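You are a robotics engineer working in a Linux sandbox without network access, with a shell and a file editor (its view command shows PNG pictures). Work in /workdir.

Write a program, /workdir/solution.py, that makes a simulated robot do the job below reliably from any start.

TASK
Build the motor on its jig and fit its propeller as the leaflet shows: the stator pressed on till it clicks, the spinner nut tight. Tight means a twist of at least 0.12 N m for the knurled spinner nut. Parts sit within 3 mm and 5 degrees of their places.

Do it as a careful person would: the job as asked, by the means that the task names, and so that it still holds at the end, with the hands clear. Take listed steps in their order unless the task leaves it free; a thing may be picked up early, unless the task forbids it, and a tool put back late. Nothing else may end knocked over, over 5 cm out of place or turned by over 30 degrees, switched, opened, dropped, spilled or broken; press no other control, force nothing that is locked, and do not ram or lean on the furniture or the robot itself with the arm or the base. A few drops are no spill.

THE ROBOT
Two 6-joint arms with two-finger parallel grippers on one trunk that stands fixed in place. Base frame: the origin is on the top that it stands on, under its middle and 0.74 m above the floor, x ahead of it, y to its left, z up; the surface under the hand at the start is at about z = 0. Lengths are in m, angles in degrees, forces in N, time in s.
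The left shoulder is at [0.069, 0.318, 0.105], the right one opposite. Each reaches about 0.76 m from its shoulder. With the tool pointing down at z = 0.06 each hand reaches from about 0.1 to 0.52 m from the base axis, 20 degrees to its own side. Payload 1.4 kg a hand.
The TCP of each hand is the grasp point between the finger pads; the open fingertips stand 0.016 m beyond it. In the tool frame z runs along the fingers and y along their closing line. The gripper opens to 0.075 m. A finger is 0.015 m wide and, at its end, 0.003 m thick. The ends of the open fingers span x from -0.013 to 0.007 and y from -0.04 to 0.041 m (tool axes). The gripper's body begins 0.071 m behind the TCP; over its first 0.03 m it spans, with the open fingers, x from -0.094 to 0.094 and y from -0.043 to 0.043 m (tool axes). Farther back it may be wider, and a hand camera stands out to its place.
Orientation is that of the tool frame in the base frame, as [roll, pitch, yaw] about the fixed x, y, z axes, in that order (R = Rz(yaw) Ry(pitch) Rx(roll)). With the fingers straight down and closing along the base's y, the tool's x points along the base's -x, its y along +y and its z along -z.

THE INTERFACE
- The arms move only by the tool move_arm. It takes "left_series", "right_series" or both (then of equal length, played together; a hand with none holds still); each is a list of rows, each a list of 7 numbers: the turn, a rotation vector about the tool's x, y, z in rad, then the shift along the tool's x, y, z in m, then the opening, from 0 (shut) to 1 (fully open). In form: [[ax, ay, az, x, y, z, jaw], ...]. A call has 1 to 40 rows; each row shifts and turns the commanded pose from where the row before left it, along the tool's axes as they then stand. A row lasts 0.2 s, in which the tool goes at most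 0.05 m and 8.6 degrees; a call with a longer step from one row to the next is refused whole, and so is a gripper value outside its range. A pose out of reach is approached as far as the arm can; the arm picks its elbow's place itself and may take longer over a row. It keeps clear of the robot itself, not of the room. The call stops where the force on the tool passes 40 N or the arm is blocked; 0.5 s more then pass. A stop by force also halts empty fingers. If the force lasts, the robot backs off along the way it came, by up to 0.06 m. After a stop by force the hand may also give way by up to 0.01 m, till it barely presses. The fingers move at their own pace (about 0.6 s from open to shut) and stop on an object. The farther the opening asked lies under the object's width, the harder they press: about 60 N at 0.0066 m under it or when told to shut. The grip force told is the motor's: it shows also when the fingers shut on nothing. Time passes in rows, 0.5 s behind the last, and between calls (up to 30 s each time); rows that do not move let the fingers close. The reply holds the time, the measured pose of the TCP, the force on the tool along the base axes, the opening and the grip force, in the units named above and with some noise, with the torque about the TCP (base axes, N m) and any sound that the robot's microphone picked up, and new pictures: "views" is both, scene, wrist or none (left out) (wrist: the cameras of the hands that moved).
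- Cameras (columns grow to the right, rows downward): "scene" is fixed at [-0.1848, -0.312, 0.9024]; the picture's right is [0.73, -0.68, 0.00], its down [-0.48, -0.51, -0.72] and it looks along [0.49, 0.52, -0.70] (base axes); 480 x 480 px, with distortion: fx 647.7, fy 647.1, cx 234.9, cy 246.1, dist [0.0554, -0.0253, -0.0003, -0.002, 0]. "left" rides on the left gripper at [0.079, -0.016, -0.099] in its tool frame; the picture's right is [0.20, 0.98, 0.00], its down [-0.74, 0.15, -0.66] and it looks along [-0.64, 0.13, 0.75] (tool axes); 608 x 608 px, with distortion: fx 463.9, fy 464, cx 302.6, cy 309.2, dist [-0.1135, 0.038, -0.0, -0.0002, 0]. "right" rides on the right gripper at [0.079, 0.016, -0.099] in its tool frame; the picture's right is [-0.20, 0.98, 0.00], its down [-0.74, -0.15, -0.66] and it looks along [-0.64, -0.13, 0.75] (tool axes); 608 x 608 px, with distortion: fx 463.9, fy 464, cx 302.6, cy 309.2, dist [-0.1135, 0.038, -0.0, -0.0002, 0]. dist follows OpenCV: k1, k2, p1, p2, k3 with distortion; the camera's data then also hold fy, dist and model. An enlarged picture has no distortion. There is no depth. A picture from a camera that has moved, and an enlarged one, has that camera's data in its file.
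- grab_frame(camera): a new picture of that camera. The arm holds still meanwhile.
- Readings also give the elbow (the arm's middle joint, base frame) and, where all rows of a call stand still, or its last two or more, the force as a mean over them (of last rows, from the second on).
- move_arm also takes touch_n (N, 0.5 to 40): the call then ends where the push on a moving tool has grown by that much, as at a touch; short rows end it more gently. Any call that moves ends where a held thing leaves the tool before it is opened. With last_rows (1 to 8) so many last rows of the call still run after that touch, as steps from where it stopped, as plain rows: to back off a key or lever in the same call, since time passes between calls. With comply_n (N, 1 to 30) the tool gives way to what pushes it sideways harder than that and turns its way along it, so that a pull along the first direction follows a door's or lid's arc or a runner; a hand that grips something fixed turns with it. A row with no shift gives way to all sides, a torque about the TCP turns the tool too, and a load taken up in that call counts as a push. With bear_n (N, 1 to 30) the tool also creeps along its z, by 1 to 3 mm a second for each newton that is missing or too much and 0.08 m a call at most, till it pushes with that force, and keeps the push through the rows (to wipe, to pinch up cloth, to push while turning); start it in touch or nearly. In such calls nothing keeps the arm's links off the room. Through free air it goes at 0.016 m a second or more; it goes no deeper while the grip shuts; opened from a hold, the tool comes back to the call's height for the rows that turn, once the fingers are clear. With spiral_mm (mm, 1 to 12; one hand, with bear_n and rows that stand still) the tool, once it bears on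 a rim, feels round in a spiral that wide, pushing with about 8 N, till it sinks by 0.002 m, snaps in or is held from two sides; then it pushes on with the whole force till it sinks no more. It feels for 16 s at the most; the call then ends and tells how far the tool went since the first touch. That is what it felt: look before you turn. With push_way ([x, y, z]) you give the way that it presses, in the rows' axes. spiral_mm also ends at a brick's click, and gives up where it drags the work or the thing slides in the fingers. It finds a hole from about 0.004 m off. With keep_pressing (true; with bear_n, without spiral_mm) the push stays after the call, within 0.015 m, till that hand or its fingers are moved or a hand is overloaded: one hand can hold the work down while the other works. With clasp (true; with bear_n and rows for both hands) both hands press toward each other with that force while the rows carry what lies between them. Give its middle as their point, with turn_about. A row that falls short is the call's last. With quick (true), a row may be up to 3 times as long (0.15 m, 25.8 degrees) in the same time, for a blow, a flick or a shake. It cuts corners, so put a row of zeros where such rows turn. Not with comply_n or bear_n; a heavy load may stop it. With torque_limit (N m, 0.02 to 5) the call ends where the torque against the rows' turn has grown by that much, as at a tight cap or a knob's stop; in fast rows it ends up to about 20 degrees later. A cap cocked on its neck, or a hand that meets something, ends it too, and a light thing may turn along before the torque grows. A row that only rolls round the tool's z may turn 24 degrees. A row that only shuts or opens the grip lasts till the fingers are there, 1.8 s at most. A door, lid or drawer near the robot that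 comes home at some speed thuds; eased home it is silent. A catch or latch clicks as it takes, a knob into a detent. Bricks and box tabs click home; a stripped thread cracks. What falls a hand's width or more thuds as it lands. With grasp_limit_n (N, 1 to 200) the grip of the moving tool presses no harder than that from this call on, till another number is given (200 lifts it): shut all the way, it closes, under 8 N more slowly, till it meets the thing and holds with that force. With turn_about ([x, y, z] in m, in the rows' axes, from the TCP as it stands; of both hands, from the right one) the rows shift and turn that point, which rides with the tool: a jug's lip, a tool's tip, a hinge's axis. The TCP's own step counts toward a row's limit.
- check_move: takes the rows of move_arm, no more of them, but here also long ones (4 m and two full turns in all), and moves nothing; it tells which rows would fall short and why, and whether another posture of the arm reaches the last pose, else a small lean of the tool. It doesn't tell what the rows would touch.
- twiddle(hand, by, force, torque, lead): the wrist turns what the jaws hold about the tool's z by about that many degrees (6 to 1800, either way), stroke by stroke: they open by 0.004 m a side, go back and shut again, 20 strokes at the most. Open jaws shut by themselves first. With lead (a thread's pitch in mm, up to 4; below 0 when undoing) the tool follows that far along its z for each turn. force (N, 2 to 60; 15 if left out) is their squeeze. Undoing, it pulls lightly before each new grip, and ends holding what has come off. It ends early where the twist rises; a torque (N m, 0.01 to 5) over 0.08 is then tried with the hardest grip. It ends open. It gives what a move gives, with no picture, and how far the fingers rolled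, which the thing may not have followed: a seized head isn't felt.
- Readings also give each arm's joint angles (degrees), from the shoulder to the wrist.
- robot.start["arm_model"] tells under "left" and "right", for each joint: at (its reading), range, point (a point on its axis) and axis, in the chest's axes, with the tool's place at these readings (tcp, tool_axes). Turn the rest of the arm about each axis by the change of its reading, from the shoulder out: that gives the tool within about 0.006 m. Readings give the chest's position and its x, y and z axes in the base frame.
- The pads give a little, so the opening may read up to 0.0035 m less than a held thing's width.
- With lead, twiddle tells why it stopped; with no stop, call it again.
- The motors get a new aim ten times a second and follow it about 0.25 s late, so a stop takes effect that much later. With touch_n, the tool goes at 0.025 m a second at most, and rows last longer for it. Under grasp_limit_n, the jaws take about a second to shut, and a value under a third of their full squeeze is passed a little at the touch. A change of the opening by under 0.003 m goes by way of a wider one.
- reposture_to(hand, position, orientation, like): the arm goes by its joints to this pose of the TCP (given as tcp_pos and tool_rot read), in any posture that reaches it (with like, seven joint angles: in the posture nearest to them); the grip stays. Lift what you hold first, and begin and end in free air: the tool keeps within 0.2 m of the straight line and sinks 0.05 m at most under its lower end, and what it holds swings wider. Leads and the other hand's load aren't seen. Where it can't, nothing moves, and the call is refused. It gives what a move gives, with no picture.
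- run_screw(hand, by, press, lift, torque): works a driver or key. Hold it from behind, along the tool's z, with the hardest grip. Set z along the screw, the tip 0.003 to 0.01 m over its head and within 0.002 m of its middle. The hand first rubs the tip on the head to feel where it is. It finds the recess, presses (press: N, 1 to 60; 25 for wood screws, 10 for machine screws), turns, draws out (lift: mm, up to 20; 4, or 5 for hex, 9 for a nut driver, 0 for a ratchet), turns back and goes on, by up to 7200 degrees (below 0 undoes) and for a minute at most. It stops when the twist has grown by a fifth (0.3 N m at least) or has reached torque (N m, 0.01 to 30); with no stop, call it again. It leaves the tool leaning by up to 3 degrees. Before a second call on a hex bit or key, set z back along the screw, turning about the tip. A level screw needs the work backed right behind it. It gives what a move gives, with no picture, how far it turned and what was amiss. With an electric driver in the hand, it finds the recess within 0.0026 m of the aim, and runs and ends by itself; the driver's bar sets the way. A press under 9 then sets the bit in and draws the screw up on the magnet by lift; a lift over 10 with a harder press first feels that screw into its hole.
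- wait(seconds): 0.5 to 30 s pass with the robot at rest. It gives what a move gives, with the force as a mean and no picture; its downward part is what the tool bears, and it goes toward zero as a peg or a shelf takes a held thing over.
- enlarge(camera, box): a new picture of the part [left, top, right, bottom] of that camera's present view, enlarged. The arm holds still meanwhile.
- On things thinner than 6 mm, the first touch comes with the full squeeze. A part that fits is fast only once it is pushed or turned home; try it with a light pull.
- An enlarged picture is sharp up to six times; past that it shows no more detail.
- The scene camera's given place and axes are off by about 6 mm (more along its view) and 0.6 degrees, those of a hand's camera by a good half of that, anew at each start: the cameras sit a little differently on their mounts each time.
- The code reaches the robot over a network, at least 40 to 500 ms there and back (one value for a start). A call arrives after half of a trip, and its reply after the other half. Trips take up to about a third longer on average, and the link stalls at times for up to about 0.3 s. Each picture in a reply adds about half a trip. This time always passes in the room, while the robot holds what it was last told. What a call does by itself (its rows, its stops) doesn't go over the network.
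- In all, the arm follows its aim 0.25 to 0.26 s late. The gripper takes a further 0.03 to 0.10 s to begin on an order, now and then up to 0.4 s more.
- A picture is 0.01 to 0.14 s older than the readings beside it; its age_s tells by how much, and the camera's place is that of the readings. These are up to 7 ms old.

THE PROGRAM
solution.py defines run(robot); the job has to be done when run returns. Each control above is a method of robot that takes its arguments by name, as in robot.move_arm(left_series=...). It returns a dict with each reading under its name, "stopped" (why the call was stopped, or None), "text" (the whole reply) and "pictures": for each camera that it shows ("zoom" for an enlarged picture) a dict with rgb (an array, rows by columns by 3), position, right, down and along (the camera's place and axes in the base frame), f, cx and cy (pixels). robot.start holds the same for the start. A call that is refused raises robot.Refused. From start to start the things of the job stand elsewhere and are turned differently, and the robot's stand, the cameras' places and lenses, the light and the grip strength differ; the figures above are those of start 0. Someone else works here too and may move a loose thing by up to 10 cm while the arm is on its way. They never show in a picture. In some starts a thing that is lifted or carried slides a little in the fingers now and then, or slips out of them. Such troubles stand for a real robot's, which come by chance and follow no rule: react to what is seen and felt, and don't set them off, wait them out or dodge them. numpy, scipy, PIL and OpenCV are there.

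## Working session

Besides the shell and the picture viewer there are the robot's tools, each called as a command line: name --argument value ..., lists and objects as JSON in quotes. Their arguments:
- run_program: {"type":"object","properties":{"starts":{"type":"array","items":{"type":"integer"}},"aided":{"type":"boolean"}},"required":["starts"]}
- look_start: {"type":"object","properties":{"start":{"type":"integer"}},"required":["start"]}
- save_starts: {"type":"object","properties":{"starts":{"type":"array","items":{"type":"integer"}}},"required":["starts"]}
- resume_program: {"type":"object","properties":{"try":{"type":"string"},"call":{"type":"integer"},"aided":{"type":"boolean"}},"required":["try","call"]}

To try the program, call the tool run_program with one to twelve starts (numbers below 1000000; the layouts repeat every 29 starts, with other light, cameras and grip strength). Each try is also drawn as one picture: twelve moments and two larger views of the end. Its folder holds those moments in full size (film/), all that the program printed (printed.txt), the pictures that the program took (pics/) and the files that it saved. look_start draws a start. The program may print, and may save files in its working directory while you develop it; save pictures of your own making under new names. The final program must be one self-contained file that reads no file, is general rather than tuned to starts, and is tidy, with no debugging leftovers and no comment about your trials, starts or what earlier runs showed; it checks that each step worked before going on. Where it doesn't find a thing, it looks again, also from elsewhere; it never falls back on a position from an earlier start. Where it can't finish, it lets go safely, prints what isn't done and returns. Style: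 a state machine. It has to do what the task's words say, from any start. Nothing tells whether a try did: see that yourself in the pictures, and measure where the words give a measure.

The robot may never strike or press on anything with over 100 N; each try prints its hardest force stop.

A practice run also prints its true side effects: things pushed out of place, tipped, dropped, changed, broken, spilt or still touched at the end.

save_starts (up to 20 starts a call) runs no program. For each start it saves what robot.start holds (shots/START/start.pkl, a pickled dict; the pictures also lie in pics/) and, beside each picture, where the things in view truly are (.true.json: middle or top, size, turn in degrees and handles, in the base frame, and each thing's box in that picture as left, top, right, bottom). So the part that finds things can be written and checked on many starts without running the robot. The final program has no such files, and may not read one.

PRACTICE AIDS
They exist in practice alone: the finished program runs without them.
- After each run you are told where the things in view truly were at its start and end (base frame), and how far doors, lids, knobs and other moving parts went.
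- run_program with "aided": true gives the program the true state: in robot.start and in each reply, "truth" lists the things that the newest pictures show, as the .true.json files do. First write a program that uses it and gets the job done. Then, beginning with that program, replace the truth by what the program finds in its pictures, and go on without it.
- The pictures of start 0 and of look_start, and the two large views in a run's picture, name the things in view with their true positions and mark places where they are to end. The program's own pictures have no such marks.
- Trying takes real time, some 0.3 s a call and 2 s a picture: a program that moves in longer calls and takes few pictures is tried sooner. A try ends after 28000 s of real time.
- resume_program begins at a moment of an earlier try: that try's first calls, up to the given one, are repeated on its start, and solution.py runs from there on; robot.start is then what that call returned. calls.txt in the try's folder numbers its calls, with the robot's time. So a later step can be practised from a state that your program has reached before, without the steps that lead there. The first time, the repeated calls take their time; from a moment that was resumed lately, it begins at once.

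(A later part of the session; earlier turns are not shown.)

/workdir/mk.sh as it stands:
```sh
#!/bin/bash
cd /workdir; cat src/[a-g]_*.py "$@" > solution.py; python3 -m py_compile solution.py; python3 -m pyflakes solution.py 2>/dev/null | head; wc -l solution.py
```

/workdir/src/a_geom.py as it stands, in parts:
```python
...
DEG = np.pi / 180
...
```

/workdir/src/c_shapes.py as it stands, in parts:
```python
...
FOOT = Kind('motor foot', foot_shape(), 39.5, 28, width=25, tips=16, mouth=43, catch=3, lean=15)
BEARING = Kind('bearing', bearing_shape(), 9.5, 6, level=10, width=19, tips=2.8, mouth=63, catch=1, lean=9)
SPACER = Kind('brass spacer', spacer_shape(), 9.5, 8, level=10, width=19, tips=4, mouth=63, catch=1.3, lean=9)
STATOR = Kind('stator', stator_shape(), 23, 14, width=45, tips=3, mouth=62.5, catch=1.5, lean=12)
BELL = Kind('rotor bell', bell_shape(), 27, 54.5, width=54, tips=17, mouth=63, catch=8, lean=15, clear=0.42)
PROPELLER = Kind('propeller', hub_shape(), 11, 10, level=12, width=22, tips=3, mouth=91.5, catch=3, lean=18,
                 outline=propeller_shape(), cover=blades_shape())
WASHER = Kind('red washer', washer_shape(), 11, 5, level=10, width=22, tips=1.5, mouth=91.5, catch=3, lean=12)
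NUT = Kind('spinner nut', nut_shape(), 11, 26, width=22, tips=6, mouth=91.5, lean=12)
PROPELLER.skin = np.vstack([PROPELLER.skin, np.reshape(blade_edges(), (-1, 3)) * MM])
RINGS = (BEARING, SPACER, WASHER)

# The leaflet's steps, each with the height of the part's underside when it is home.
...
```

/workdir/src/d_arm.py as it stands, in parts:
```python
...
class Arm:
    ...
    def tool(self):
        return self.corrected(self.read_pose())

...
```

```bash
cd /workdir && sed -n 331,700p src/g_job.py; cat xg.py; cat dev.py | head -80
```

```text
        arm.settle(shifted(goal, UP * 0.014), 0.015)
        for depth in (0.002, 0.006, 0.010, 0.014, 0.018):
            arm.follow((shifted(goal, -UP * depth), 0.002))
            if arm.tool[2, 3] - arm.aim[2, 3] > 0.004:
                break
        frame = arm.tool @ arm.hold
        self.let_go(arm, kind.height + 0.01)
        self.seen = Sighting(kind, upright(*frame[:2, 3], 0, heading(frame)), 1.0)
        self.bench.note(self.seen)
        self.relays += 1
        if self.relays > 4:
            raise Trouble(f'the {kind.name} cannot be taken so that it can be fitted')
        return State.INSPECT

    # -- putting it on

    def fit(self):
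        arm, (kind, rest) = self.builder, self.step
        cost, yaw = self.plan.fitting(arm, kind, arm.hold, self.plan.obstacles(arm, spare=self.plan.jig[:3, 3]))
        if not np.isfinite(cost):
            return State.RELAY
        self.go(arm, holding(arm.hold, carry(self.plan.jig, (0, 0, kind.mouth + 0.014)), yaw))
        axis, _ = self.compare(0.006)
        if not self.held_well(arm):
            return State.RELAY
        if kind is STATOR:
            self.hook_on(axis, yaw)
        else:
            self.tap_in(axis, yaw)
        if kind is NUT:
            self.start_thread()
        elif kind not in (BEARING, SPACER):
            self.push_home(rest)
        self.let_go(arm, 0.025 if kind is not BELL else 0.045)
        return State.CHECK

    @staticmethod
    def held_well(arm):
        """Whether the part has stayed about where it was gripped."""
        kind, tips = arm.held, carry(inverse(arm.hold), (0, 0, FINGERTIP))
        skew = np.arccos(np.clip(-arm.hold[2, 2], -1, 1))
        return skew < kind.lean + 8 * DEG and np.hypot(tips[0], tips[1]) < 0.007 and tips[2] > min(kind.tips - 0.001, 0.004)

    def tap_in(self, axis, yaw):
        """Set the part on the mouth again and again, correcting by sight, till it slips in."""
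        arm, kind = self.builder, self.builder.held
        press = 0.012 if kind is BELL else 0.005 if kind in (BEARING, SPACER, NUT) else 0.007

        def goal(height):
            point = carry(axis, (0, 0, kind.mouth + height))
            tool = holding(arm.hold, point, yaw, axis[:3, 2])
            twist = wrap(heading(axis) - heading(tool @ arm.hold), np.pi / 2) if kind is FOOT else 0.0
            return swung(tool, point, UP * twist)

        arm.settle(goal(0.008))
        miss = goal(0.003)[:3, 3] - arm.tool[:3, 3]
        arm.tap(miss, 0.006, 0.006 - miss[2])
        axis, part = self.compare()
        lift, drop, gain = 0.006, 0.006 + part[2, 3] - kind.mouth + press, 0.8
        for _ in range(12):
            twist = -wrap(heading(part), np.pi / 2) if kind is FOOT else 0.0
            arm.tap(-gain * axis[:3, :2] @ part[:2, 3], lift, drop, 0.7 * twist)
            axis, part = self.compare()
            depth, aside = kind.mouth - part[2, 3], np.hypot(*part[:2, 3])
            if aside < 0.7 * MM and depth > -MM if kind is NUT else depth > kind.catch and aside < 0.003:
                return
            lift, gain = press + 0.008, 0.7
            drop = lift + np.clip(press - (arm.tool[2, 3] - arm.aim[2, 3]) - depth, -0.003, 0.003)
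        raise Trouble(f'the {kind.name} does not slip on')

    def hook_on(self, axis, yaw):
        """Bring the stator in tilted, hook the low side of its bore on the tube, and swing it level."""
        arm, tilt = self.builder, 9 * DEG
        for attempt in range(6):
            low = level_way(arm.azimuth(axis[:3, 3]) + (np.pi, np.pi / 2)[attempt % 2])
            hinge = np.cross(UP, low)

            def goal(height, aside):
                point = carry(axis, (0, 0, STATOR.mouth)) + UP * height + low * aside
                return swung(holding(arm.hold, point, yaw, axis[:3, 2]), point, hinge * tilt)

            arm.move(goal(0.011, 0.011))
            arm.move(goal(0.008, 0.010))
            axis, _ = self.compare()
            arm.push(goal(0.004, 0.007)[:3, 3] - arm.tool[:3, 3], stride=0.001)
            axis, _ = self.compare()
            arm.push(goal(0, 0.003)[:3, 3] - arm.tool[:3, 3], -0.010 * low - 0.003 * UP, stride=0.001)
            middle = (arm.aim @ arm.hold)[:3, 3]
            arm.follow((shifted(swung(arm.aim, middle, -hinge * tilt), 0.002 * (low - UP)), 0.0006))
            axis, part = self.compare()
            if STATOR.mouth - part[2, 3] > STATOR.catch and np.hypot(*part[:2, 3]) < 0.002:
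                arm.follow((pose((*arm.tool[:2, 3], arm.aim[2, 3]), arm.aim[:3, :3]), 0.002))
                return
            arm.relax()
            arm.push(UP * 0.014, stride=0.003)
        raise Trouble('the stator does not slip on')

    def push_home(self, rest):
        """Push the part down till it is home; the stator must also click."""
        arm, kind = self.builder, self.builder.held
        self.link.heard.discard('snap')
        left = (inverse(self.plan.jig) @ arm.tool @ arm.hold)[2, 3] - rest
        for force in (9, 14, 20, 26) if kind is STATOR else (4, 7, 10, 14):
            arm.push(-UP * (left + force * MM - (arm.tool[2, 3] - arm.aim[2, 3])))
            left = self.compare()[1][2, 3] - rest
            self.clicked |= kind is STATOR and 'snap' in self.link.heard
            if left < 1.5 * MM and (kind is not STATOR or self.clicked):
                return
            arm.push(*(0.003 * level_way(way * DEG) for way in (0, 120, 180, 240, 300, 0, 60, 180)), stride=0.002)
        raise Trouble(f'the {kind.name} does not go home')

    def start_thread(self):
        """Give the nut its first turn, and try it with a light pull."""
        arm = self.builder
        lean = np.arcsin(arm.tool[2, 0])
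        _, last = self.plan.stroke(arm, lean, self.plan.obstacles(arm, spare=self.plan.jig[:3, 3]))
        angle = np.clip((facing(arm.tool) - last + 0.5) % (2 * np.pi) - 0.5, 30 * DEG, 200 * DEG)
        self.twist_nut((arm.tool @ arm.hold)[:3, 3], angle)
        arm.push(UP * 0.005)
        _, part = self.compare()
        if part[2, 3] > NUT.mouth + 0.001 or np.hypot(*part[:2, 3]) > 0.0015:
            self.resume = State.FIT
            raise Trouble('the nut has not caught the thread')
        arm.push(-UP * 0.005)
        self.turned = angle

    def check(self):
        arm, (kind, rest) = self.builder, self.step
        arm.opening = FULL_OPENING
        for turn in (0, 70):
            self.go(arm, self.plan.viewpoint(arm, carry(self.plan.jig, (0, 0, rest)), 0.2, turn * DEG))
            axis = self.sight_motor(arm, 0.005)
            view = arm.look_at(carry(axis, (0, 0, (rest + kind.mouth + kind.height) / 2)), kind.radius + 0.018)
            screens, start = [*arm.screens(), *self.motor_screens()], axis
            if kind is PROPELLER:
                start = axis @ upright(0, 0, 0, heading(inverse(axis) @ self.sight_blades(arm, shifted(axis, UP * rest))))
            frame, support = max((self.match(view, kind, start @ upright(0, 0, height), 0.002, screens)
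                                  for height in np.arange(rest, kind.mouth + 0.003, 0.004)), key=lambda found: found[1])
            if support > 0.8 * kind.clear:
                break
        else:
            self.focus = axis[:3, 3]
            self.bench.search_anew(self.focus)
            return State.FIND
        part = inverse(axis) @ frame
        high = part[2, 3] - (kind.mouth if kind is NUT else rest)
        if high > 0.002 or np.hypot(*part[:2, 3]) > 0.0025 or tilt_of(part) > 6 * DEG:
            self.seen, self.resume = Sighting(kind, frame, 1.0), State.GRASP
            self.choose_grasp(kind, frame, [arm])
            raise Trouble(f'the {kind.name} does not sit in its place')
        self.plan.motor.append((kind, inverse(self.plan.jig) @ frame))
        self.bench.sightings = [seen for seen in self.bench.sightings if seen.kind in self.wanted()]
        self.bench.mistakes, self.plan.visited, self.pictures = [], [], []
        self.focus, self.views, self.setbacks, self.relays = axis[:3, 3], 0, 0, 0
        return State.RUN_DOWN if kind is NUT else State.FIND

    # -- the nut

    def twist_nut(self, middle, angle, pace=7 * DEG, **options):
        """Turn the gripped nut clockwise, pressing lightly; gives whether the torque limit ended the turn."""
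        arm = self.builder
        start = shifted(arm.tool, -UP * 0.008)
        arm.follow((start, 0.003))
        turns = np.linspace(0, -angle, int(abs(angle) / pace) + 2)[1:]
        stopped = arm.follow(*((swung(start, middle, UP * turn), 0.02) for turn in turns), **options)
        arm.relax()
        return stopped

    def turn_nut(self, angle, **options):
        """Grip the nut, turn it clockwise by up to that angle, and let go; gives how far it went and whether it was stopped."""
        arm, screens = self.builder, self.motor_screens(NUT)
        lean, first, last = self.plan.best_stroke(arm)
        angle = min(angle, first - last)
        first = (first + last + angle) / 2
        axes, frame = fingers_down(first, lean), self.plan.jig @ dict(self.plan.motor)[NUT]
        if np.linalg.norm(arm.tool[:3, 3] - carry(frame, (0, 0, 0.022))) < 0.015:
            now = first + wrap(facing(arm.tool) - arm.azimuth(frame[:3, 3])) - wrap(first - arm.azimuth(frame[:3, 3]))
            yaws = np.linspace(now, first, int(abs(first - now) / (7 * DEG)) + 2)
            arm.move(*(tipped(carry(frame, (0, 0, NUT.tips + 0.003)), fingers_down(yaw, lean)) for yaw in yaws))
        else:
            frame = self.come_over(arm, NUT, frame, axes, screens)
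        frame = self.close_on(arm, NUT, frame, axes, screens)
        self.remember(NUT, frame)
        before = facing(arm.tool)
        stopped = self.twist_nut(frame[:3, 3] - arm.tool[:3, 1] * (inverse(arm.tool) @ frame)[1, 3], angle, **options)
        arm.set_jaws(NUT.width + 0.02)
        return wrap(before - facing(arm.tool) - angle) + angle, stopped

    def blades(self):
        """Look down on the propeller; gives how it is turned on the jig."""
        arm, plan = self.builder, self.plan
        arm.move(plan.aloft(arm, arm.tool, 0.125), stride=0.02)
        plan.travel(arm, plan.viewpoint(arm, carry(plan.jig, (0, 0, 0.08)), 0.22))
        frame = self.sight_blades(arm, self.sight_motor(arm, 0.005) @ upright(0, 0, 0.072), self.motor_screens(PROPELLER))
        self.remember(PROPELLER, frame)
        return heading(inverse(plan.jig) @ frame)

    def set_blades(self, way, tolerance):
        """Turn the rotor by the nut till the propeller lies that way."""
        for _ in range(6):
            miss = (self.blades() - way + 25 * DEG) % np.pi - 25 * DEG
            if abs(wrap(miss, np.pi)) < tolerance:
                return
            self.turn_nut(miss, pace=(7 if abs(miss) > 30 * DEG else 2) * DEG)
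        raise Trouble('the propeller does not turn to its place')

    def run_down(self):
        while self.turned < 1450 * DEG:
            self.turned += self.turn_nut(200 * DEG)[0]
        before = self.blades()
        angle, _ = self.turn_nut(80 * DEG)
        if abs(wrap(before - self.blades() - angle, np.pi)) < 0.4 * angle or self.turned > 2300 * DEG:
            return State.BRACE
        self.turned += angle + self.turn_nut(200 * DEG)[0]
        return State.RUN_DOWN

    def brace(self):
        arm, plan = self.helper, self.plan
        arm.opening = 0.0
        way, axes = plan.bracing(arm, self.builder)
        self.set_blades(np.arctan2(way[1], way[0]) - heading(plan.jig), 30 * DEG)
        jig, motor = plan.jig, plan.motor

        def goal(away):
            return tipped(carry(plan.jig, (0, 0, 0.054)) - way * (BELL.radius + away), axes)

        try:
            self.go(arm, shifted(goal(0.04), UP * 0.015))
            self.sight_motor(arm, 0.015)
            arm.settle(goal(0.012), 0.01)
            self.sight_motor(arm, 0.004)
            arm.settle(goal(0.005), 0.003)
            self.brace_way = way
            arm.play([np.zeros(6)] * 12, bear_n=self.brace_force, push_way=(way @ arm.tool[:3, :3]).tolist(), keep_pressing=True)
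            miss = arm.tool[:3, 3] - goal(0)[:3, 3]
        finally:
            plan.jig, plan.motor = jig, motor
        if abs(miss @ way) > 0.008 or np.linalg.norm(miss) > 0.012:
            raise Trouble('the fingertips do not rest on the bell')
        return State.TIGHTEN

    def release_brace(self):
        if self.brace_way is not None:
            arm, way, self.brace_way = self.helper, self.brace_way, None
            arm.move(shifted(arm.tool, -way * 0.05 + UP * 0.015), stride=0.01)

    def tighten(self):
        stops = 0
        for _ in range(6):
            angle, stopped = self.turn_nut(70 * DEG, pace=2 * DEG, torque_limit=TIGHTENING_TORQUE)
            stops = stops + 1 if stopped else 0
            if stops >= 2 and angle < 20 * DEG:
                self.tight, self.setbacks = True, 0
                return State.ALIGN
        self.brace_force = min(self.brace_force + 5, 25)
        raise Trouble('the nut does not come tight')

    def align(self):
        self.release_brace()
        self.plan.park(self.helper)
        self.set_blades(self.blade_way, 2.5 * DEG)
        self.aligned = True
        return State.FINISH

    # -- setbacks and the end

    def setback(self, state, trouble):
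        print(f'{state.name}: {trouble}')
        self.setbacks += 1
        self.given_up |= self.setbacks > MOST_SETBACKS
        if state is State.FINISH:
            return State.FINISH if self.setbacks < MOST_SETBACKS + 3 else self.report()
        if self.resume is None:
            self.resume = {State.INSPECT: State.FIND, State.GRASP: State.FIND, State.RELAY: State.FIND,
                           State.FIT: State.CHECK, State.TIGHTEN: State.BRACE}.get(state, state)
        return State.FINISH if self.given_up else State.RECOVER

    def recover(self):
        """Back the hands off. A part still in the hand is set down and taken anew."""
        self.release_brace()
        for arm in self.arms:
            if arm.held and arm.grips(arm.held):
                arm.relax()
                arm.move(self.plan.aloft(arm, arm.tool, arm.lowest(arm.tool) + 0.03), stride=0.004)
                self.carrier, self.resume = arm, State.FIT if self.resume is State.FIT else State.RELAY
            elif not arm.parked:
                if arm.held:
                    self.focus = arm.tool[:3, 3]
                    self.bench.search_anew(self.focus)
                self.let_go(arm, 0.03)
        state, self.resume = self.resume, None
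        return state

    def finish(self):
        self.release_brace()
        for arm in self.arms:
            if arm.held and arm.grips(arm.held) and self.setbacks < MOST_SETBACKS + 2:
                self.carrier, self.relays = arm, 0
                self.relay()
            elif arm.reading('grip_width') < FULL_OPENING - 0.02 and not arm.parked and arm is not self.helper or arm.held:
                self.let_go(arm, 0.03)
        for arm in self.arms:
            self.plan.park(arm)
        return self.report()

    def report(self):
        undone = [f'fit the {kind.name}' for kind, _ in STEPS[len(self.plan.motor):]]
        undone += [] if self.tight else ['tighten the nut']
        undone += [] if self.aligned else ['set the propeller square']
        print('Not done: ' + ', '.join(undone) if undone else 'The motor is built and its nut is tight.')
        return State.DONE


def run(robot):
    Job(robot).run()


# ================================================================ development wrappers
import pickle, time, os, traceback
np.set_printoptions(precision=2, suppress=True, linewidth=200)
_out=open('out.txt','w'); _n=[0]; J=[None]
def now(): return J[0].link.state['t'] if J[0] else 0
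def say(*a): print(f'{now():6.1f}',*a,file=_out,flush=True)
def mm(v): return np.round(np.asarray(v)*1e3,1)
def ax(F): return np.round(F[:2,2]/DEG,1)
def snap(tag,view,items=(),screens=(),**extra):
    _n[0]+=1; im=np.clip(view.rgb*1.3,0,255).astype(np.uint8)
    for k,(shape,frame) in enumerate(items):
        for p in Trace(view,shape,frame,screens).pixels: cv2.circle(im,tuple(int(round(c*16)) for c in p),14,[(255,0,255),(0,255,0)][k%2],-1,cv2.LINE_AA,4)
    cv2.putText(im,f'{_n[0]} {tag}',(5,18),0,0.6,(255,255,255),2)
    cv2.imwrite(f's{_n[0]:03d}.jpg',im[...,::-1]); return _n[0]
def wrap_method(cls,name,after=None,before=None):
    f=getattr(cls,name)
    def g(self,*a,**k):
        if before: before(self,*a,**k)
        r=f(self,*a,**k)
        if after: after(self,r,*a,**k)
        return r
    setattr(cls,name,g)
for s_ in State:
    if s_ is not State.DONE: wrap_method(Job,s_.name.lower(),before=lambda self,s_=s_:say('==',s_.name,self.step[0].name))
wrap_method(Job,'setback',before=lambda self,state,t:say('!! TROUBLE',state.name,t))
def _match(self,r,view,kind,guess,spread,screens,tilt=0):
    n=snap(f'{kind.name} {r[1]:.2f}',view,[(kind.shape,r[0])],screens)
    say(f'   #{n}',kind.name,mm(r[0][:3,3]),'tilt',ax(r[0]),'yaw',round(heading(r[0])/DEG,1),'sup',round(r[1],2),'moved',mm(r[0][:3,3]-guess[:3,3]))
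    if r[1]<kind.clear+.1: pickle.dump(dict(rgb=view.rgb,focal=view.focal,centre=view.centre,dist=view.dist,frame=view.frame,guess=guess,found=r[0],kind=kind.name,tools=[(a.tool,a.reading('grip_width')) for a in self.arms],jig=self.plan.jig,motor=[(k.name,f) for k,f in self.plan.motor]),open(f's{n:03d}.pkl','wb'))
wrap_method(Job,'match',_match)
def _cmp(self,r,*a):
    arm=self.builder; D=r[1]; say('REL',arm.held.name,mm(D[:3,3]),ax(D),'yaw',round(wrap(heading(D),np.pi/2)/DEG,1),'hold',mm(arm.hold[:3,3]),ax(arm.hold),'lag',mm(arm.tool[:3,3]-arm.aim[:3,3]),'F',arm.reading('contact_force'))
wrap_method(Job,'compare',_cmp)
def _about(self,r,arm,kinds):
    v=self.pictures[-1][2]; n=snap('about',v,[(s.kind.outline,s.frame) for s in self.bench.sightings],arm.screens())
    say(f'   #{n} about',arm.side,np.round(arm.reading('joint angles')),'leaflet',bool(self.bench.leaflet),' '.join(f"{s.kind.name.split()[-1][:4]}{np.round(s.place[:2]*1e3).astype(int)}{s.merit:.2f}" for s in self.bench.sightings if s.merit>.35))
wrap_method(Job,'look_about',_about)
def _blades(self,r,arm,guess,screens=()):
    say('   blades',mm(r[:3,3]),ax(r),round(heading(r)/DEG,1))
wrap_method(Job,'sight_blades',_blades)
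wrap_method(Job,'choose_grasp',lambda self,r,kind,frame,arms:say('   grasp by',self.carrier.side,'direct',self.direct,'roll',round(wrap(facing(self.axes)-self.carrier.azimuth(frame[:3,3]))/DEG),'lean',round(np.arcsin(self.axes[2,0])/DEG),'strip',self.bench.strip_way(frame[:3,3]) if kind in RINGS else ''))
wrap_method(Job,'close_on',lambda self,r,arm,kind,*a:say('   closed',mm((inverse(arm.tool)@r)[:3,3]),'w',mm(arm.reading('grip_width')),arm.reading('finger_force')))
wrap_method(Job,'turn_nut',lambda self,r,*a,**k:say('   nut turned',round(r[0]/DEG,1),r[1],'total',round(self.turned/DEG)))
wrap_method(Job,'gauge',lambda self,r:say('   offsets',*[np.r_[a.offsets[0]/DEG,a.offsets[1:3]/MM,a.offsets[3:]/DEG] for a in self.arms],mm(self.plan.jig[:3,3]),ax(self.plan.jig)))
def _route(self,r,arm,goal):
    ends=[arm.tool,*r,goal]; P=[p for a,b in zip(ends,ends[1:]) for p in arm.way(a,b,.03)]; O=self.obstacles(arm)
    say('   route',arm.side,len(r),'stops to',mm(goal[:3,3]),'crowd',round(max(self.crowding(arm,p,O) for p in P),2),'slack',round(min(arm.slack(p) for p in P),1))
wrap_method(Planner,'route',_route)
def _call(self,r,control,**k):
    if control=='move_arm':
        t=' | '.join(l for l in r['text'].split('\n') if not l.startswith(('left_','right_','chest','t:')))[:400]
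        side='left' if 'left_series' in k else 'right'; F=np.array(r[side+'_contact_force'])
        if t.strip() and 'joints allow' not in t or r['stopped'] or len(k)>1 or np.linalg.norm(F)>16: say('   reply',side,t,'F',F,'T',r[side+'_wrist_torque'],'roll',r[side+'_joint angles'][-1])
wrap_method(Link,'call',_call)
def run(robot):
    J[0]=job=Job(robot)
    try: job.run()
    except Exception: say(traceback.format_exc()); print(traceback.format_exc())
    say('END cpu',round(time.process_time()))
import pickle, sys, time, json, glob
from PIL import Image
for f in sorted(glob.glob('/workdir/src/[a-c]_*.py')): exec(open(f).read())
exec(open('/workdir/xl.py').read())
def sheet(ims,out,cols,scale=1.0):
    ims=[Image.fromarray(i).resize((int(608*scale),int(608*scale*i.shape[0]/i.shape[1])),Image.LANCZOS) for i in ims]
    w=ims[0].width; h=max(i.height for i in ims); M=Image.new('RGB',(w*cols,h*((len(ims)+cols-1)//cols)))
    for k,i in enumerate(ims): M.paste(i,((k%cols)*w,(k//cols)*h))
    M.save(out)
def draw(view,items,screens=(),text='',gain=1.0,up=1):
    im=np.clip(view.rgb*gain,0,255).astype(np.uint8)
    if up>1: im=cv2.resize(im,None,fx=up,fy=up,interpolation=cv2.INTER_CUBIC)
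    for k,(shape,frame) in enumerate(items):
        t=Trace(view,shape,frame,screens)
        for p in t.pixels: cv2.circle(im,tuple(int(round(c*16)) for c in (p+0.5)*up-0.5),14,[(255,0,255),(0,255,0),(0,200,255),(255,255,0)][k%4],-1,cv2.LINE_AA,4)
    cv2.putText(im,text,(5,18),0,0.6,(255,255,255),2)
    return im
def load(run): return pickle.load(open(f'/workdir/runs/{run}/log.pkl','rb'))
def pic_of(e): return list(e['pics'].values())[0]
def calibrate(make,params,free,data,reach=0.5e-3,rounds=4,slack=(.02,.02,.02,.1,.1,.1),verbose=True,damp=3,refit=True):
    """data: list of [views, frame, screens]; joint LS over shape parameters and poses."""
    params=dict(params); sl=np.array(slack)
    for it in range(rounds):
        shape=make(**params); H=np.zeros((len(free),)*2); g=np.zeros(len(free)); res=[]
        alts=[make(**{**params,k:params[k]+0.0002}) for k in free]; back=[]
        for d in data:
            views,frame,screens=d
            if not isinstance(views,list): views=[views]
            if refit and it==0: frame,sup,_=fit(views,shape,frame,sl,screens,reach=reach*2); d[1]=frame
            A=np.diag(1/sl**2)*0.1; B=np.zeros((6,len(free))); a=np.zeros(6)
            for view in views:
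                t=Trace(view,shape,frame,screens)
                if len(t.points)<10: continue
                span=max(2.5,reach*view.scale(frame[:3,3])*(1 if it<rounds//2 else .5)); off,clear=t.search(view,span)
                eye=carry(inverse(frame),view.eye); base=shape.edges_from(eye)[:,:3]
                idx=np.array([np.argmin(np.abs(base-l).sum(1)) for l in t.local])
                S=((view.project(t.points+1e-5*np.eye(3)[:,None])-t.pixels)*t.normal).sum(2).T/1e-5
                Jp=np.concatenate([S,np.cross(t.points-frame[:3,3],S)],1)
                cols=[]
                for alt in alts:
                    b=alt.edges_from(eye)[:,:3]
                    if len(b)!=len(base): b=base
                    cols.append((S*((b[idx]-base[idx])@frame[:3,:3].T)).sum(1)/0.0002)
                Js=np.stack(cols,1); w=t.weight*clear/(1+(off/(0.5*span))**2)**2
                A+=(Jp.T*w)@Jp; B+=(Jp.T*w)@Js; a+=(Jp.T*w)@off
                H+=(Js.T*w)@Js; g+=(Js.T*w)@off; res.append(np.median(np.abs(off[clear>0.3])))
            Ai=np.linalg.inv(A); H-=B.T@Ai@B; g-=B.T@Ai@a; back.append((Ai,B,a))
        step=np.linalg.solve(H+np.eye(len(free))*damp,g)
        for k,s in zip(free,step): params[k]+=s
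        for d,(Ai,B,a) in zip(data,back): d[1]=nudged(d[1],Ai@(a-B@step))
    sd=np.sqrt(np.diag(np.linalg.inv(H+np.eye(len(free))*1e-3)))
    if verbose: print('  '.join(f'{k}={params[k]:.2f}({s:.2f})' for k,s in zip(free,sd)),'med px',np.round(np.nanmean(res),2))
    return params
import inspect
def defaults(f): return {k:p.default for k,p in inspect.signature(f).parameters.items()}
def mounts(L):
    out={}
    for h in BASE:
        z=[e for e in L if e['tag']=='tipzoom' and e['hand']==h][:2]
        if not z: continue
        vs=[View(pic_of(e)) for e in z]; M=inverse(read_pose(z[0]['state'],h))@vs[0].frame
        for v in vs: v.frame=M
        F,=scan(vs[0],fingertips(),[np.eye(4)],lattice(.011,.0005,np.arange(-14,15)*.0007),grain=.4e-3)
        way=unit(carry(F,[0,-.0375,.014])-M[:3,3])
        F,=scan(vs[1],fingertips(),[F],np.arange(-80,81)[:,None]*way*.25e-3,grain=.4e-3)
        F,sup,_=fit(vs,fingertips(),F,(.005,.005,.005,.002,.002,.002),reach=.8e-3,prior=np.eye(4))
        out[h]=inverse(F)@M
    return out
def handview(e,M): 
    T=read_pose(e['state'],e['hand']); return View(pic_of(e),T@M[e['hand']]),[(gripper(e['state'][e['hand']+'_grip_width']),T)]

def mm(v): return np.round(np.asarray(v)*1e3,1)
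def snapview(f):
    d=pickle.load(open(f,'rb'))
    v=View(dict(rgb=d['rgb'],f=d['focal'][0],fy=d['focal'][1],cx=d['centre'][0]+.5,cy=d['centre'][1]+.5,dist=d['dist']),d['frame'])
    return v,d,([(gripper(d['width']),d['tool'])] if 'tool' in d else [])
def snaps(run,word=''): return [f[:f.rindex('/')+5]+'.pkl' for f in sorted(glob.glob(f'/workdir/runs/{run}/s*{word}.jpg'))]
def plot(series,title='',size=400,xr=None,yr=None):
    im=np.full((size,size,3),255,np.uint8); P=np.concatenate([np.c_[x,y] for x,y in series]); lo,hi=P.min(0),P.max(0)
    if xr: lo[0],hi[0]=xr
```

```bash
cd /workdir && python3 - <<'E'
import re
p='src/c_shapes.py'; s=open(p).read()
s=s.replace("RINGS = (BEARING, SPACER, WASHER)\n","PARTS = (FOOT, BEARING, SPACER, STATOR, BELL, PROPELLER, WASHER, NUT)\nRINGS = (BEARING, SPACER, WASHER)\n"); open(p,'w').write(s)
p='src/g_job.py'; s=open(p).read()
s=s.replace("lean = np.arcsin(arm.tool[2, 0])","lean = -np.arcsin(arm.tool[2, 0])"); open(p,'w').write(s)
p='xg.py'; s=open(p).read()
s=s.replace("round(np.arcsin(self.axes[2,0])/DEG)","round(-np.arcsin(self.axes[2,0])/DEG)"); open(p,'w').write(s)
E
./mk.sh xg.py
```

```text
2133 solution.py
```

run_program --starts '[0]'

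```text
start 0: the program ran to its end; ended at 1133 s after 905 calls; force stops 0; side effects: none; picture: runs/022_start0/film.png
truly, at the start (base frame, m): motor foot middle [0.279, 0.699, 0.014], turned 156.0 degrees; ball bearing middle [0.368, 0.613, 0.017], turned -90.0 degrees; ball bearing middle [0.368, 0.509, 0.017], turned -90.0 degrees; brass spacer middle [0.368, 0.561, 0.018], turned -90.0 degrees; rotor bell middle [0.292, 0.454, 0.027], turned -116.0 degrees; black propeller middle [0.388, 0.03, 0.019], turned -90.0 degrees; red washer middle [0.368, 0.457, 0.017], turned -90.0 degrees; copper wound stator middle [0.218, 0.225, 0.007], turned -7.0 degrees; knurled spinner nut middle [0.467, 0.105, 0.013], turned 108.0 degrees; sticky notes middle [0.658, -0.17, 0.005], turned -78.0 degrees; ear defenders middle [0.618, 0.78, 0.041], turned -70.0 degrees
truly, at the end (base frame, m): motor foot middle [0.328, 0.3, 0.049], turned -180.0 degrees; rotor bell middle [0.328, 0.301, 0.064], turned 97.0 degrees; black propeller middle [0.328, 0.301, 0.077], turned -89.0 degrees; red washer middle [0.328, 0.301, 0.084], turned 88.0 degrees; copper wound stator middle [0.328, 0.3, 0.053], turned 8.0 degrees; knurled spinner nut middle [0.328, 0.301, 0.1], turned 164.0 degrees; leaflet middle [0.614, 0.332, 0.133], turned -96.0 degrees
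FIT: the motor foot is not to be seen where it should be
GRASP: the propeller is not to be seen where it should be
CHECK: the propeller does not sit in its place
FIT: the spinner nut is no longer between the fingers
The motor is built and its nut is tight.
```

View /workdir/runs/022_start0/film.png

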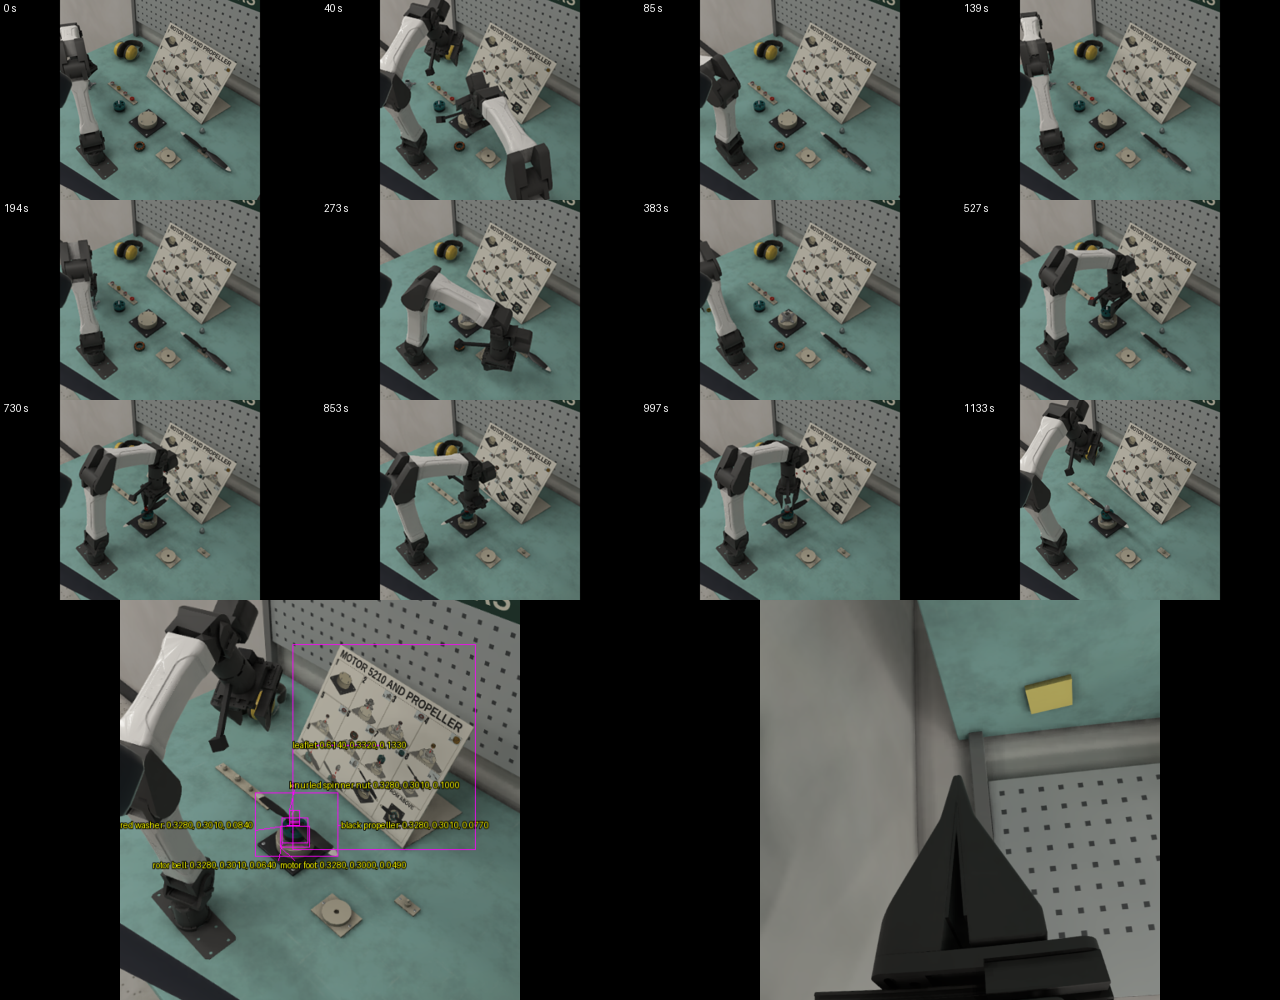

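```bash
cd /workdir; wc runs/022_start0/out.txt; cut -c1-220 runs/022_start0/out.txt | head -130
```

```text
  664 10620 58883 runs/022_start0/out.txt
   0.0 == WAKE motor foot
   6.2    route left 0 stops to [307.7 390.2 292.3] crowd 0.0 slack 2.8
  10.0    route right 0 stops to [ 319.6 -254.2  292.3] crowd 0.06 slack 2.8
  13.9 == SCOUT motor foot
  13.9    route left 0 stops to [374.9 259.2 324.4] crowd 0.0 slack 2.8
  19.3    #1 about left [  0. -10.   0.  76.  82.  90. 112.] leaflet True jig[324 319]0.64
  19.3 == SCOUT motor foot
  19.3    route left 0 stops to [339.3 414.2 254.4] crowd 0.0 slack 3.2
  22.7    #2 about left [-30. -10.   0.  88.  82.  90. 112.] leaflet True jig[324 319]0.64
  22.7 == SCOUT motor foot
  22.7 == GAUGE motor foot
  22.7    route left 0 stops to [307.7 390.2 292.3] crowd 0.0 slack 2.9
  28.1    route right 0 stops to [322.2 178.6 190. ] crowd 0.06 slack 5.2
  33.3    #3 about right [ 66.  34.   0.  54.  57.  89. -81.] leaflet True jig[320 304]0.60
  33.3    #4 jig [320.1 304.    7.2] tilt [ 3.2 -1.9] yaw -1.4 sup 0.73 moved [-0.3 -0.1  0.3]
  33.3    route right 0 stops to [232.8 198.7 188.3] crowd 0.0 slack 24.5
  40.4    #5 about right [66. 29.  0. 62. 54. 88. 84.] leaflet True jig[338 292]0.74
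  40.4    #6 jig [337.5 291.4   1.9] tilt [-0.2 -0.2] yaw -1.2 sup 0.77 moved [-0.6 -0.4  0.6]
  40.4    route right 0 stops to [ 319.3 -263.1  287.4] crowd 0.06 slack 2.9
  46.2    route left 0 stops to [234.1 347.6 210.5] crowd 0.0 slack 3.1
  50.1    #7 about left [ -4. -30.   0. 108.  83.  88. -66.] leaflet True jig[324 305]0.72
  50.1    #8 jig [323.7 305.6  -3.4] tilt [ 1.2 -3.1] yaw 86.6 sup 0.76 moved [-0.4  0.3  0.5]
  50.1    route left 0 stops to [281.3 337.2 189.1] crowd 0.0 slack 3.8
  53.4    #9 about left [  2. -21.   0. 109.  79.  92. -83.] leaflet True jig[333 293]0.74
  53.4    #10 jig [332.9 293.4  -0.2] tilt [ 0.2 -0. ] yaw -1.1 sup 0.79 moved [-0.   0.  -0.3]
  53.4    route left 0 stops to [330.8 292.9 105.7] crowd 0.0 slack 7.2
  58.0    #11 about left [ 2. 10.  0. 98. 73. 92. -3.] leaflet True jig[334 294]0.82
  58.0    #12 jig [333.7 293.9  -0.7] tilt [0.1 0.3] yaw -0.9 sup 0.86 moved [-0.  0.  0.]
  58.0    offsets [ 0.01  0.29  0.24 -1.38 -1.83 -3.79] [ 0.05  0.11 -4.63  0.63 -2.24 -2.89] [333.5 293.4  -0.2] [0. 0.]
  58.0 == SURVEY motor foot
  58.0    route left 0 stops to [298.5 113.1 254.3] crowd 0.0 slack 3.2
  69.8    #13 about left [  45.  -10.    0.   88.   82.   90. -112.] leaflet True bell[299 448]0.58 nut[396 133]0.38 bear[374 505]0.60 spac[374 568]0.67 bear[383 614]0.50 stat[223 218]0.74 nut[471  96]0.71 wash[377 454]0
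  69.8 == SURVEY motor foot
  69.8    route left 0 stops to [131.8 536.1 234.6] crowd 0.0 slack 3.0
  78.9    #14 about left [-75. -10.   0.  88.  82.  90.   0.] leaflet True bell[299 448]0.58 nut[396 133]0.38 bear[374 505]0.60 spac[374 568]0.67 stat[223 218]0.74 nut[471  96]0.71 wash[377 454]0.76 prop[392  15]0.56 foo
  78.9 == SURVEY motor foot
  78.9    route left 0 stops to [ 34.5 568.6 176.8] crowd 0.0 slack 3.1
  85.7    #15 about left [-105.  -10.    0.  103.   82.   90.  112.] leaflet True bell[299 448]0.58 nut[396 133]0.38 bear[374 505]0.60 spac[374 568]0.67 stat[223 218]0.74 nut[471  96]0.71 wash[377 454]0.76 prop[392  15]0
  85.7 == SURVEY motor foot
  85.7    route left 0 stops to [173.6  13.5 258.7] crowd 0.0 slack 3.2
  93.8    #16 about left [ 60. -10.   0.  88.  82.  90. 112.] leaflet True bell[299 448]0.58 nut[396 133]0.38 bear[374 505]0.60 spac[374 568]0.67 stat[223 218]0.74 nut[471  96]0.71 wash[377 454]0.76 prop[392  15]0.56 foo
  93.8 == SURVEY motor foot
  93.8    route left 0 stops to [242.   57.7 254.3] crowd 0.0 slack 3.2
 102.6    #17 about left [  60.  -10.    0.   88.   82.   90. -112.] leaflet True bell[299 448]0.58 nut[396 133]0.38 bear[374 505]0.60 spac[374 568]0.67 stat[223 218]0.74 nut[471  96]0.71 wash[377 454]0.76 prop[392  15]0
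 102.6 == SURVEY motor foot
 102.6    route left 0 stops to [314.5 383.9 294.1] crowd 0.0 slack 2.9
 110.5    route right 0 stops to [ 294.4 -246.   229.2] crowd 0.0 slack 2.7
 112.6    #18 about right [ 15. -10.   0.  88.  82.  90.   0.] leaflet True bell[299 448]0.58 nut[396 133]0.38 bear[374 505]0.60 spac[374 568]0.67 stat[223 218]0.74 nut[471  96]0.71 wash[377 454]0.76 prop[392  15]0.56 fo
 112.6 == SURVEY motor foot
 112.6    route right 0 stops to [181.9 -23.3 251.3] crowd 0.02 slack 3.0
 120.3    #19 about right [  75.  -10.    0.   88.   82.   90. -112.] leaflet True bell[299 448]0.58 nut[396 133]0.38 bear[374 505]0.60 spac[374 568]0.67 stat[223 218]0.74 nut[471  96]0.71 wash[377 454]0.76 prop[392  15]
 120.3 == SURVEY motor foot
 120.3    route right 0 stops to [106.1  14.4 321.2] crowd 0.03 slack 2.9
 124.2    #20 about right [  90.  -10.    0.   76.   82.   90. -112.] leaflet True bell[299 448]0.58 nut[396 133]0.38 bear[374 505]0.60 spac[374 568]0.67 stat[223 218]0.74 nut[471  96]0.71 wash[377 454]0.76 prop[392  15]
 124.2 == SURVEY motor foot
 124.2    route right 0 stops to [ 321.8 -308.5  287.4] crowd 0.03 slack 2.9
 132.3    route left 0 stops to [190.4 509.5 234.6] crowd 0.0 slack 3.0
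 135.1    #21 about left [-60. -10.   0.  88.  82.  90.   0.] leaflet True bell[299 448]0.58 nut[396 133]0.38 bear[374 505]0.60 stat[223 218]0.74 nut[471  96]0.71 wash[377 454]0.76 prop[392  15]0.56 bear[374 613]0.63 nut
 135.1 == SURVEY motor foot
 135.1 == FIND motor foot
 135.1 == INSPECT motor foot
 135.1    grasp by left direct True roll -110 lean 0 strip 
 135.1    route left 0 stops to [267.6 669.8 123.1] crowd 0.0 slack 4.8
 139.4    #22 about left [-61.  38.   0.  53.  80.  92.  -4.] leaflet True bell[299 448]0.58 nut[396 133]0.38 bear[374 505]0.60 stat[223 218]0.74 nut[471  96]0.71 wash[377 454]0.76 prop[392  15]0.56 nut[284 237]0.38 spac
 139.4    #23 motor foot [285.9 695.7   3. ] tilt [ 0.6 -1.2] yaw 65.6 sup 0.86 moved [ 0.7 -1.5  6.7]
 139.4    grasp by left direct True roll -110 lean 0 strip 
 139.4 == GRASP motor foot
 139.4    route left 2 stops to [286.  695.3  63. ] crowd 0.0 slack 4.3
 147.3    #24 motor foot [285.7 693.9   2.9] tilt [ 0.4 -0.9] yaw 65.6 sup 0.92 moved [-0.2 -1.8 -0.1]
 149.2    #25 motor foot [286.2 693.9   3.1] tilt [ 0.5 -1. ] yaw 65.5 sup 0.87 moved [0.5 0.  0.2]
 153.9    #26 motor foot [286.2 693.8   2.8] tilt [ 0.4 -1. ] yaw 65.5 sup 0.83 moved [-0.  -0.  -0.3]
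 155.1    closed [ 0.5 -0.9 32.3] w 23.6 59.8
 156.6    #27 motor foot [285.5 693.5  15.7] tilt [ 0.5 -0.6] yaw 65.4 sup 0.9 moved [0.  0.4 0. ]
 156.6 == FIT motor foot
 156.6    route left 2 stops to [333.8 293.5  89.1] crowd 0.0 slack 8.5
 164.1    #28 motor foot [332.1 293.4  56.7] tilt [-0.  0.] yaw 89.8 sup 0.83 moved [-0. -0.  0.]
 164.1    #29 jig [333.6 292.6  -0. ] tilt [-0.1 -0.1] yaw -0.5 sup 0.86 moved [ 0.1 -0.8  0.2]
 164.1 REL motor foot [-1.4  0.9 56.8] [0.  0.1] yaw 0.3 hold [ 0.8  0.3 32.3] [-0.9 -0.8] lag [-1.4 -0.  -0. ] F [-0.7, -0.4, -1.7]
 169.4    #30 motor foot [334.9 292.   44.4] tilt [-0.4  0. ] yaw 89.1 sup 0.83 moved [-0. -0. -0.]
 169.4    #31 jig [333.7 292.5  -0.3] tilt [-0.2 -0.1] yaw -0.5 sup 0.85 moved [ 0.1 -0.1 -0.3]
 169.4 REL motor foot [ 1.3 -0.4 44.8] [-0.2  0.1] yaw -0.4 hold [ 0.8  0.3 32.3] [-0.9 -0.7] lag [ 0.5 -1.4 -1.6] F [-0.9, 0.6, 1.0]
 173.5    #32 motor foot [333.2 291.8  37.2] tilt [-0.3  0.1] yaw 89.1 sup 0.75 moved [-0. -0.  0.]
 173.5    #33 jig [333.4 291.9  -0.2] tilt [-0.1 -0.1] yaw -0.5 sup 0.86 moved [-0.3 -0.6  0.1]
 173.5 REL motor foot [-0.2 -0.  37.4] [-0.2  0.2] yaw -0.3 hold [ 0.8  0.2 32.3] [-0.9 -0.7] lag [-0.1 -1.8 -0.1] F [-0.9, -0.2, 0.3]
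 175.5    #34 motor foot [332.6 293.1  35.8] tilt [ 0.5 -0. ] yaw 89.2 sup 0.45 moved [-0.6  0.4  1.1]
 175.5    #35 motor foot [329.4 293.3  38.2] tilt [ 1.8 -0.4] yaw 94.7 sup 0.4 moved [-3.8  0.6  3.5]
 175.5 !! TROUBLE FIT the motor foot is not to be seen where it should be
 175.5 == RECOVER motor foot
 179.3 == RELAY motor foot
 179.3    route left 2 stops to [220.  560.3 107.3] crowd 0.0 slack 9.7
 185.9    #36 motor foot [221.8 560.6  75.3] tilt [-0.3  0.3] yaw 173.6 sup 0.91 moved [ 0.  -0.  -0.1]
 196.6 == INSPECT motor foot
 196.6    grasp by left direct True roll 0 lean 0 strip 
 196.6    route left 0 stops to [226.8 546.8 127.1] crowd 0.0 slack 7.0
 200.5    #37 about left [-63.  11.   0.  92.  79.  92.  52.] leaflet True bell[299 448]0.58 nut[396 133]0.38 bear[374 505]0.60 stat[223 218]0.74 nut[471  96]0.71 wash[377 454]0.76 prop[392  15]0.56 nut[284 237]0.38 spac
 200.5    #38 motor foot [217.5 560.2   1.9] tilt [ 0.7 -0.6] yaw -6.7 sup 0.87 moved [-0.   0.  -0.1]
 200.5    grasp by left direct True roll -10 lean 0 strip 
 200.5 == GRASP motor foot
 200.5    route left 0 stops to [217.7 560.   61.9] crowd 0.0 slack 8.0
 205.4    #39 motor foot [219.5 559.9   1.4] tilt [ 0.6 -0.7] yaw -6.9 sup 0.9 moved [ 2.  -0.3 -0.5]
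 207.3    #40 motor foot [219.2 560.2   1.4] tilt [ 0.7 -0.9] yaw -7.0 sup 0.88 moved [-0.3  0.3 -0. ]
 209.4    #41 motor foot [218.5 560.7   1.3] tilt [ 0.6 -0.9] yaw -6.8 sup 0.89 moved [-0.7  0.5 -0.1]
 210.7    closed [ 0.2  1.7 31.9] w 23.8 60.3
 212.1    #42 motor foot [217.6 558.   13.7] tilt [1.2 0.4] yaw -6.6 sup 0.9 moved [-0.5 -0.2  0.2]
 212.1 == FIT motor foot
 212.1    route left 2 stops to [333.9 291.6  88.5] crowd 0.0 slack 7.7
 218.4    #43 motor foot [333.5 292.9  57.2] tilt [-0.2 -0.1] yaw -90.9 sup 0.85 moved [ 0. -0. -0.]
 218.4    #44 jig [333.6 292.7  -0.1] tilt [-0.  -0.2] yaw -0.6 sup 0.85 moved [0.2 0.8 0.1]
 218.4 REL motor foot [ 0.   0.3 57.3] [-0.2  0.1] yaw -0.2 hold [ 0.6  0.3 31.8] [-0.1 -0.7] lag [0.1 1.  0.4] F [0.4, 0.9, 0.4]
 223.8    #45 motor foot [333.6 293.2  43. ] tilt [ 0.3 -0.2] yaw -90.8 sup 0.84 moved [-0. -0.  0.]
 223.8    #46 jig [333.5 293.4  -0.1] tilt [-0.1 -0.2] yaw -0.5 sup 0.89 moved [-0.1  0.7  0. ]
 223.8 REL motor foot [ 0.2 -0.1 43.2] [ 0.4 -0.1] yaw -0.4 hold [ 0.6  0.2 31.7] [-0.1 -0.7] lag [-0.   0.6 -2.3] F [-2.6, 0.2, -0.1]
 227.7    #47 motor foot [333.5 292.4  37. ] tilt [ 0.  -0.2] yaw -90.3 sup 0.79 moved [ 0.1 -0.  -0.1]
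 227.7    #48 jig [333.4 292.8  -0.2] tilt [-0.1 -0.2] yaw -0.5 sup 0.88 moved [-0.1 -0.6 -0.1]
 227.7 REL motor foot [ 0.2 -0.3 37.2] [ 0.2 -0.1] yaw 0.1 hold [ 0.6  0.2 31.8] [-0.1 -0.7] lag [-0.2 -0.2 -1.1] F [0.4, -0.4, 0.4]
 229.8    #49 motor foot [333.6 292.   35. ] tilt [ 0.1 -0.3] yaw -90.4 sup 0.7 moved [-0.1 -0.   0.1]
 229.8    #50 jig [333.5 292.3  -0.3] tilt [-0.1 -0.1] yaw -0.6 sup 0.86 moved [ 0.1 -0.5 -0.1]
 229.8 REL motor foot [ 0.1 -0.2 35.2] [ 0.3 -0.1] yaw 0.1 hold [ 0.7  0.2 31.7] [-0.1 -0.6] lag [-0.  -0.6  4.1] F [1.6, 0.3, 6.5]
 233.2 == CHECK motor foot
 233.2    route left 0 stops to [330.4 292.3 120.4] crowd 0.0 slack 8.8
 235.8    #51 jig [333.4 293.9  -0.1] tilt [0.  0.1] yaw -0.2 sup 0.82 moved [-0.1  1.5  0.2]
 235.8    #52 motor foot [333.4 293.5  35.3] tilt [-0.1 -0. ] yaw -0.1 sup 0.76 moved [-0.  -0.5  0.5]
 235.8    #53 motor foot [333.4 293.5  35.4] tilt [-0.1 -0. ] yaw -0.1 sup 0.76 moved [-0.1 -0.5 -3.4]
 235.8    #54 motor foot [330.7 292.2  42.2] tilt [0.5 1. ] yaw 5.3 sup 0.35 moved [-2.8 -1.8 -0.7]
 235.8 == FIND bearing
 235.8 == INSPECT bearing
 235.8    grasp by left direct True roll 43 lean 3 strip 1.5193707295085783
 235.8    route left 0 stops to [349.5 584.  124.7] crowd 0.0 slack 8.1
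 240.2    #55 about left [-45.  32.   0.  62.  77.  92.  -4.] leaflet True bell[299 448]0.58 nut[396 133]0.38 bear[374 505]0.60 stat[223 218]0.74 nut[471  96]0.71 wash[377 454]0.76 prop[392  15]0.56 nut[284 237]0.38 bear
 240.2    #56 bearing [375.  607.   15.6] tilt [ 0.1 -0.6] yaw -0.0 sup 0.96 moved [-1.2 -1.5  2.7]
```

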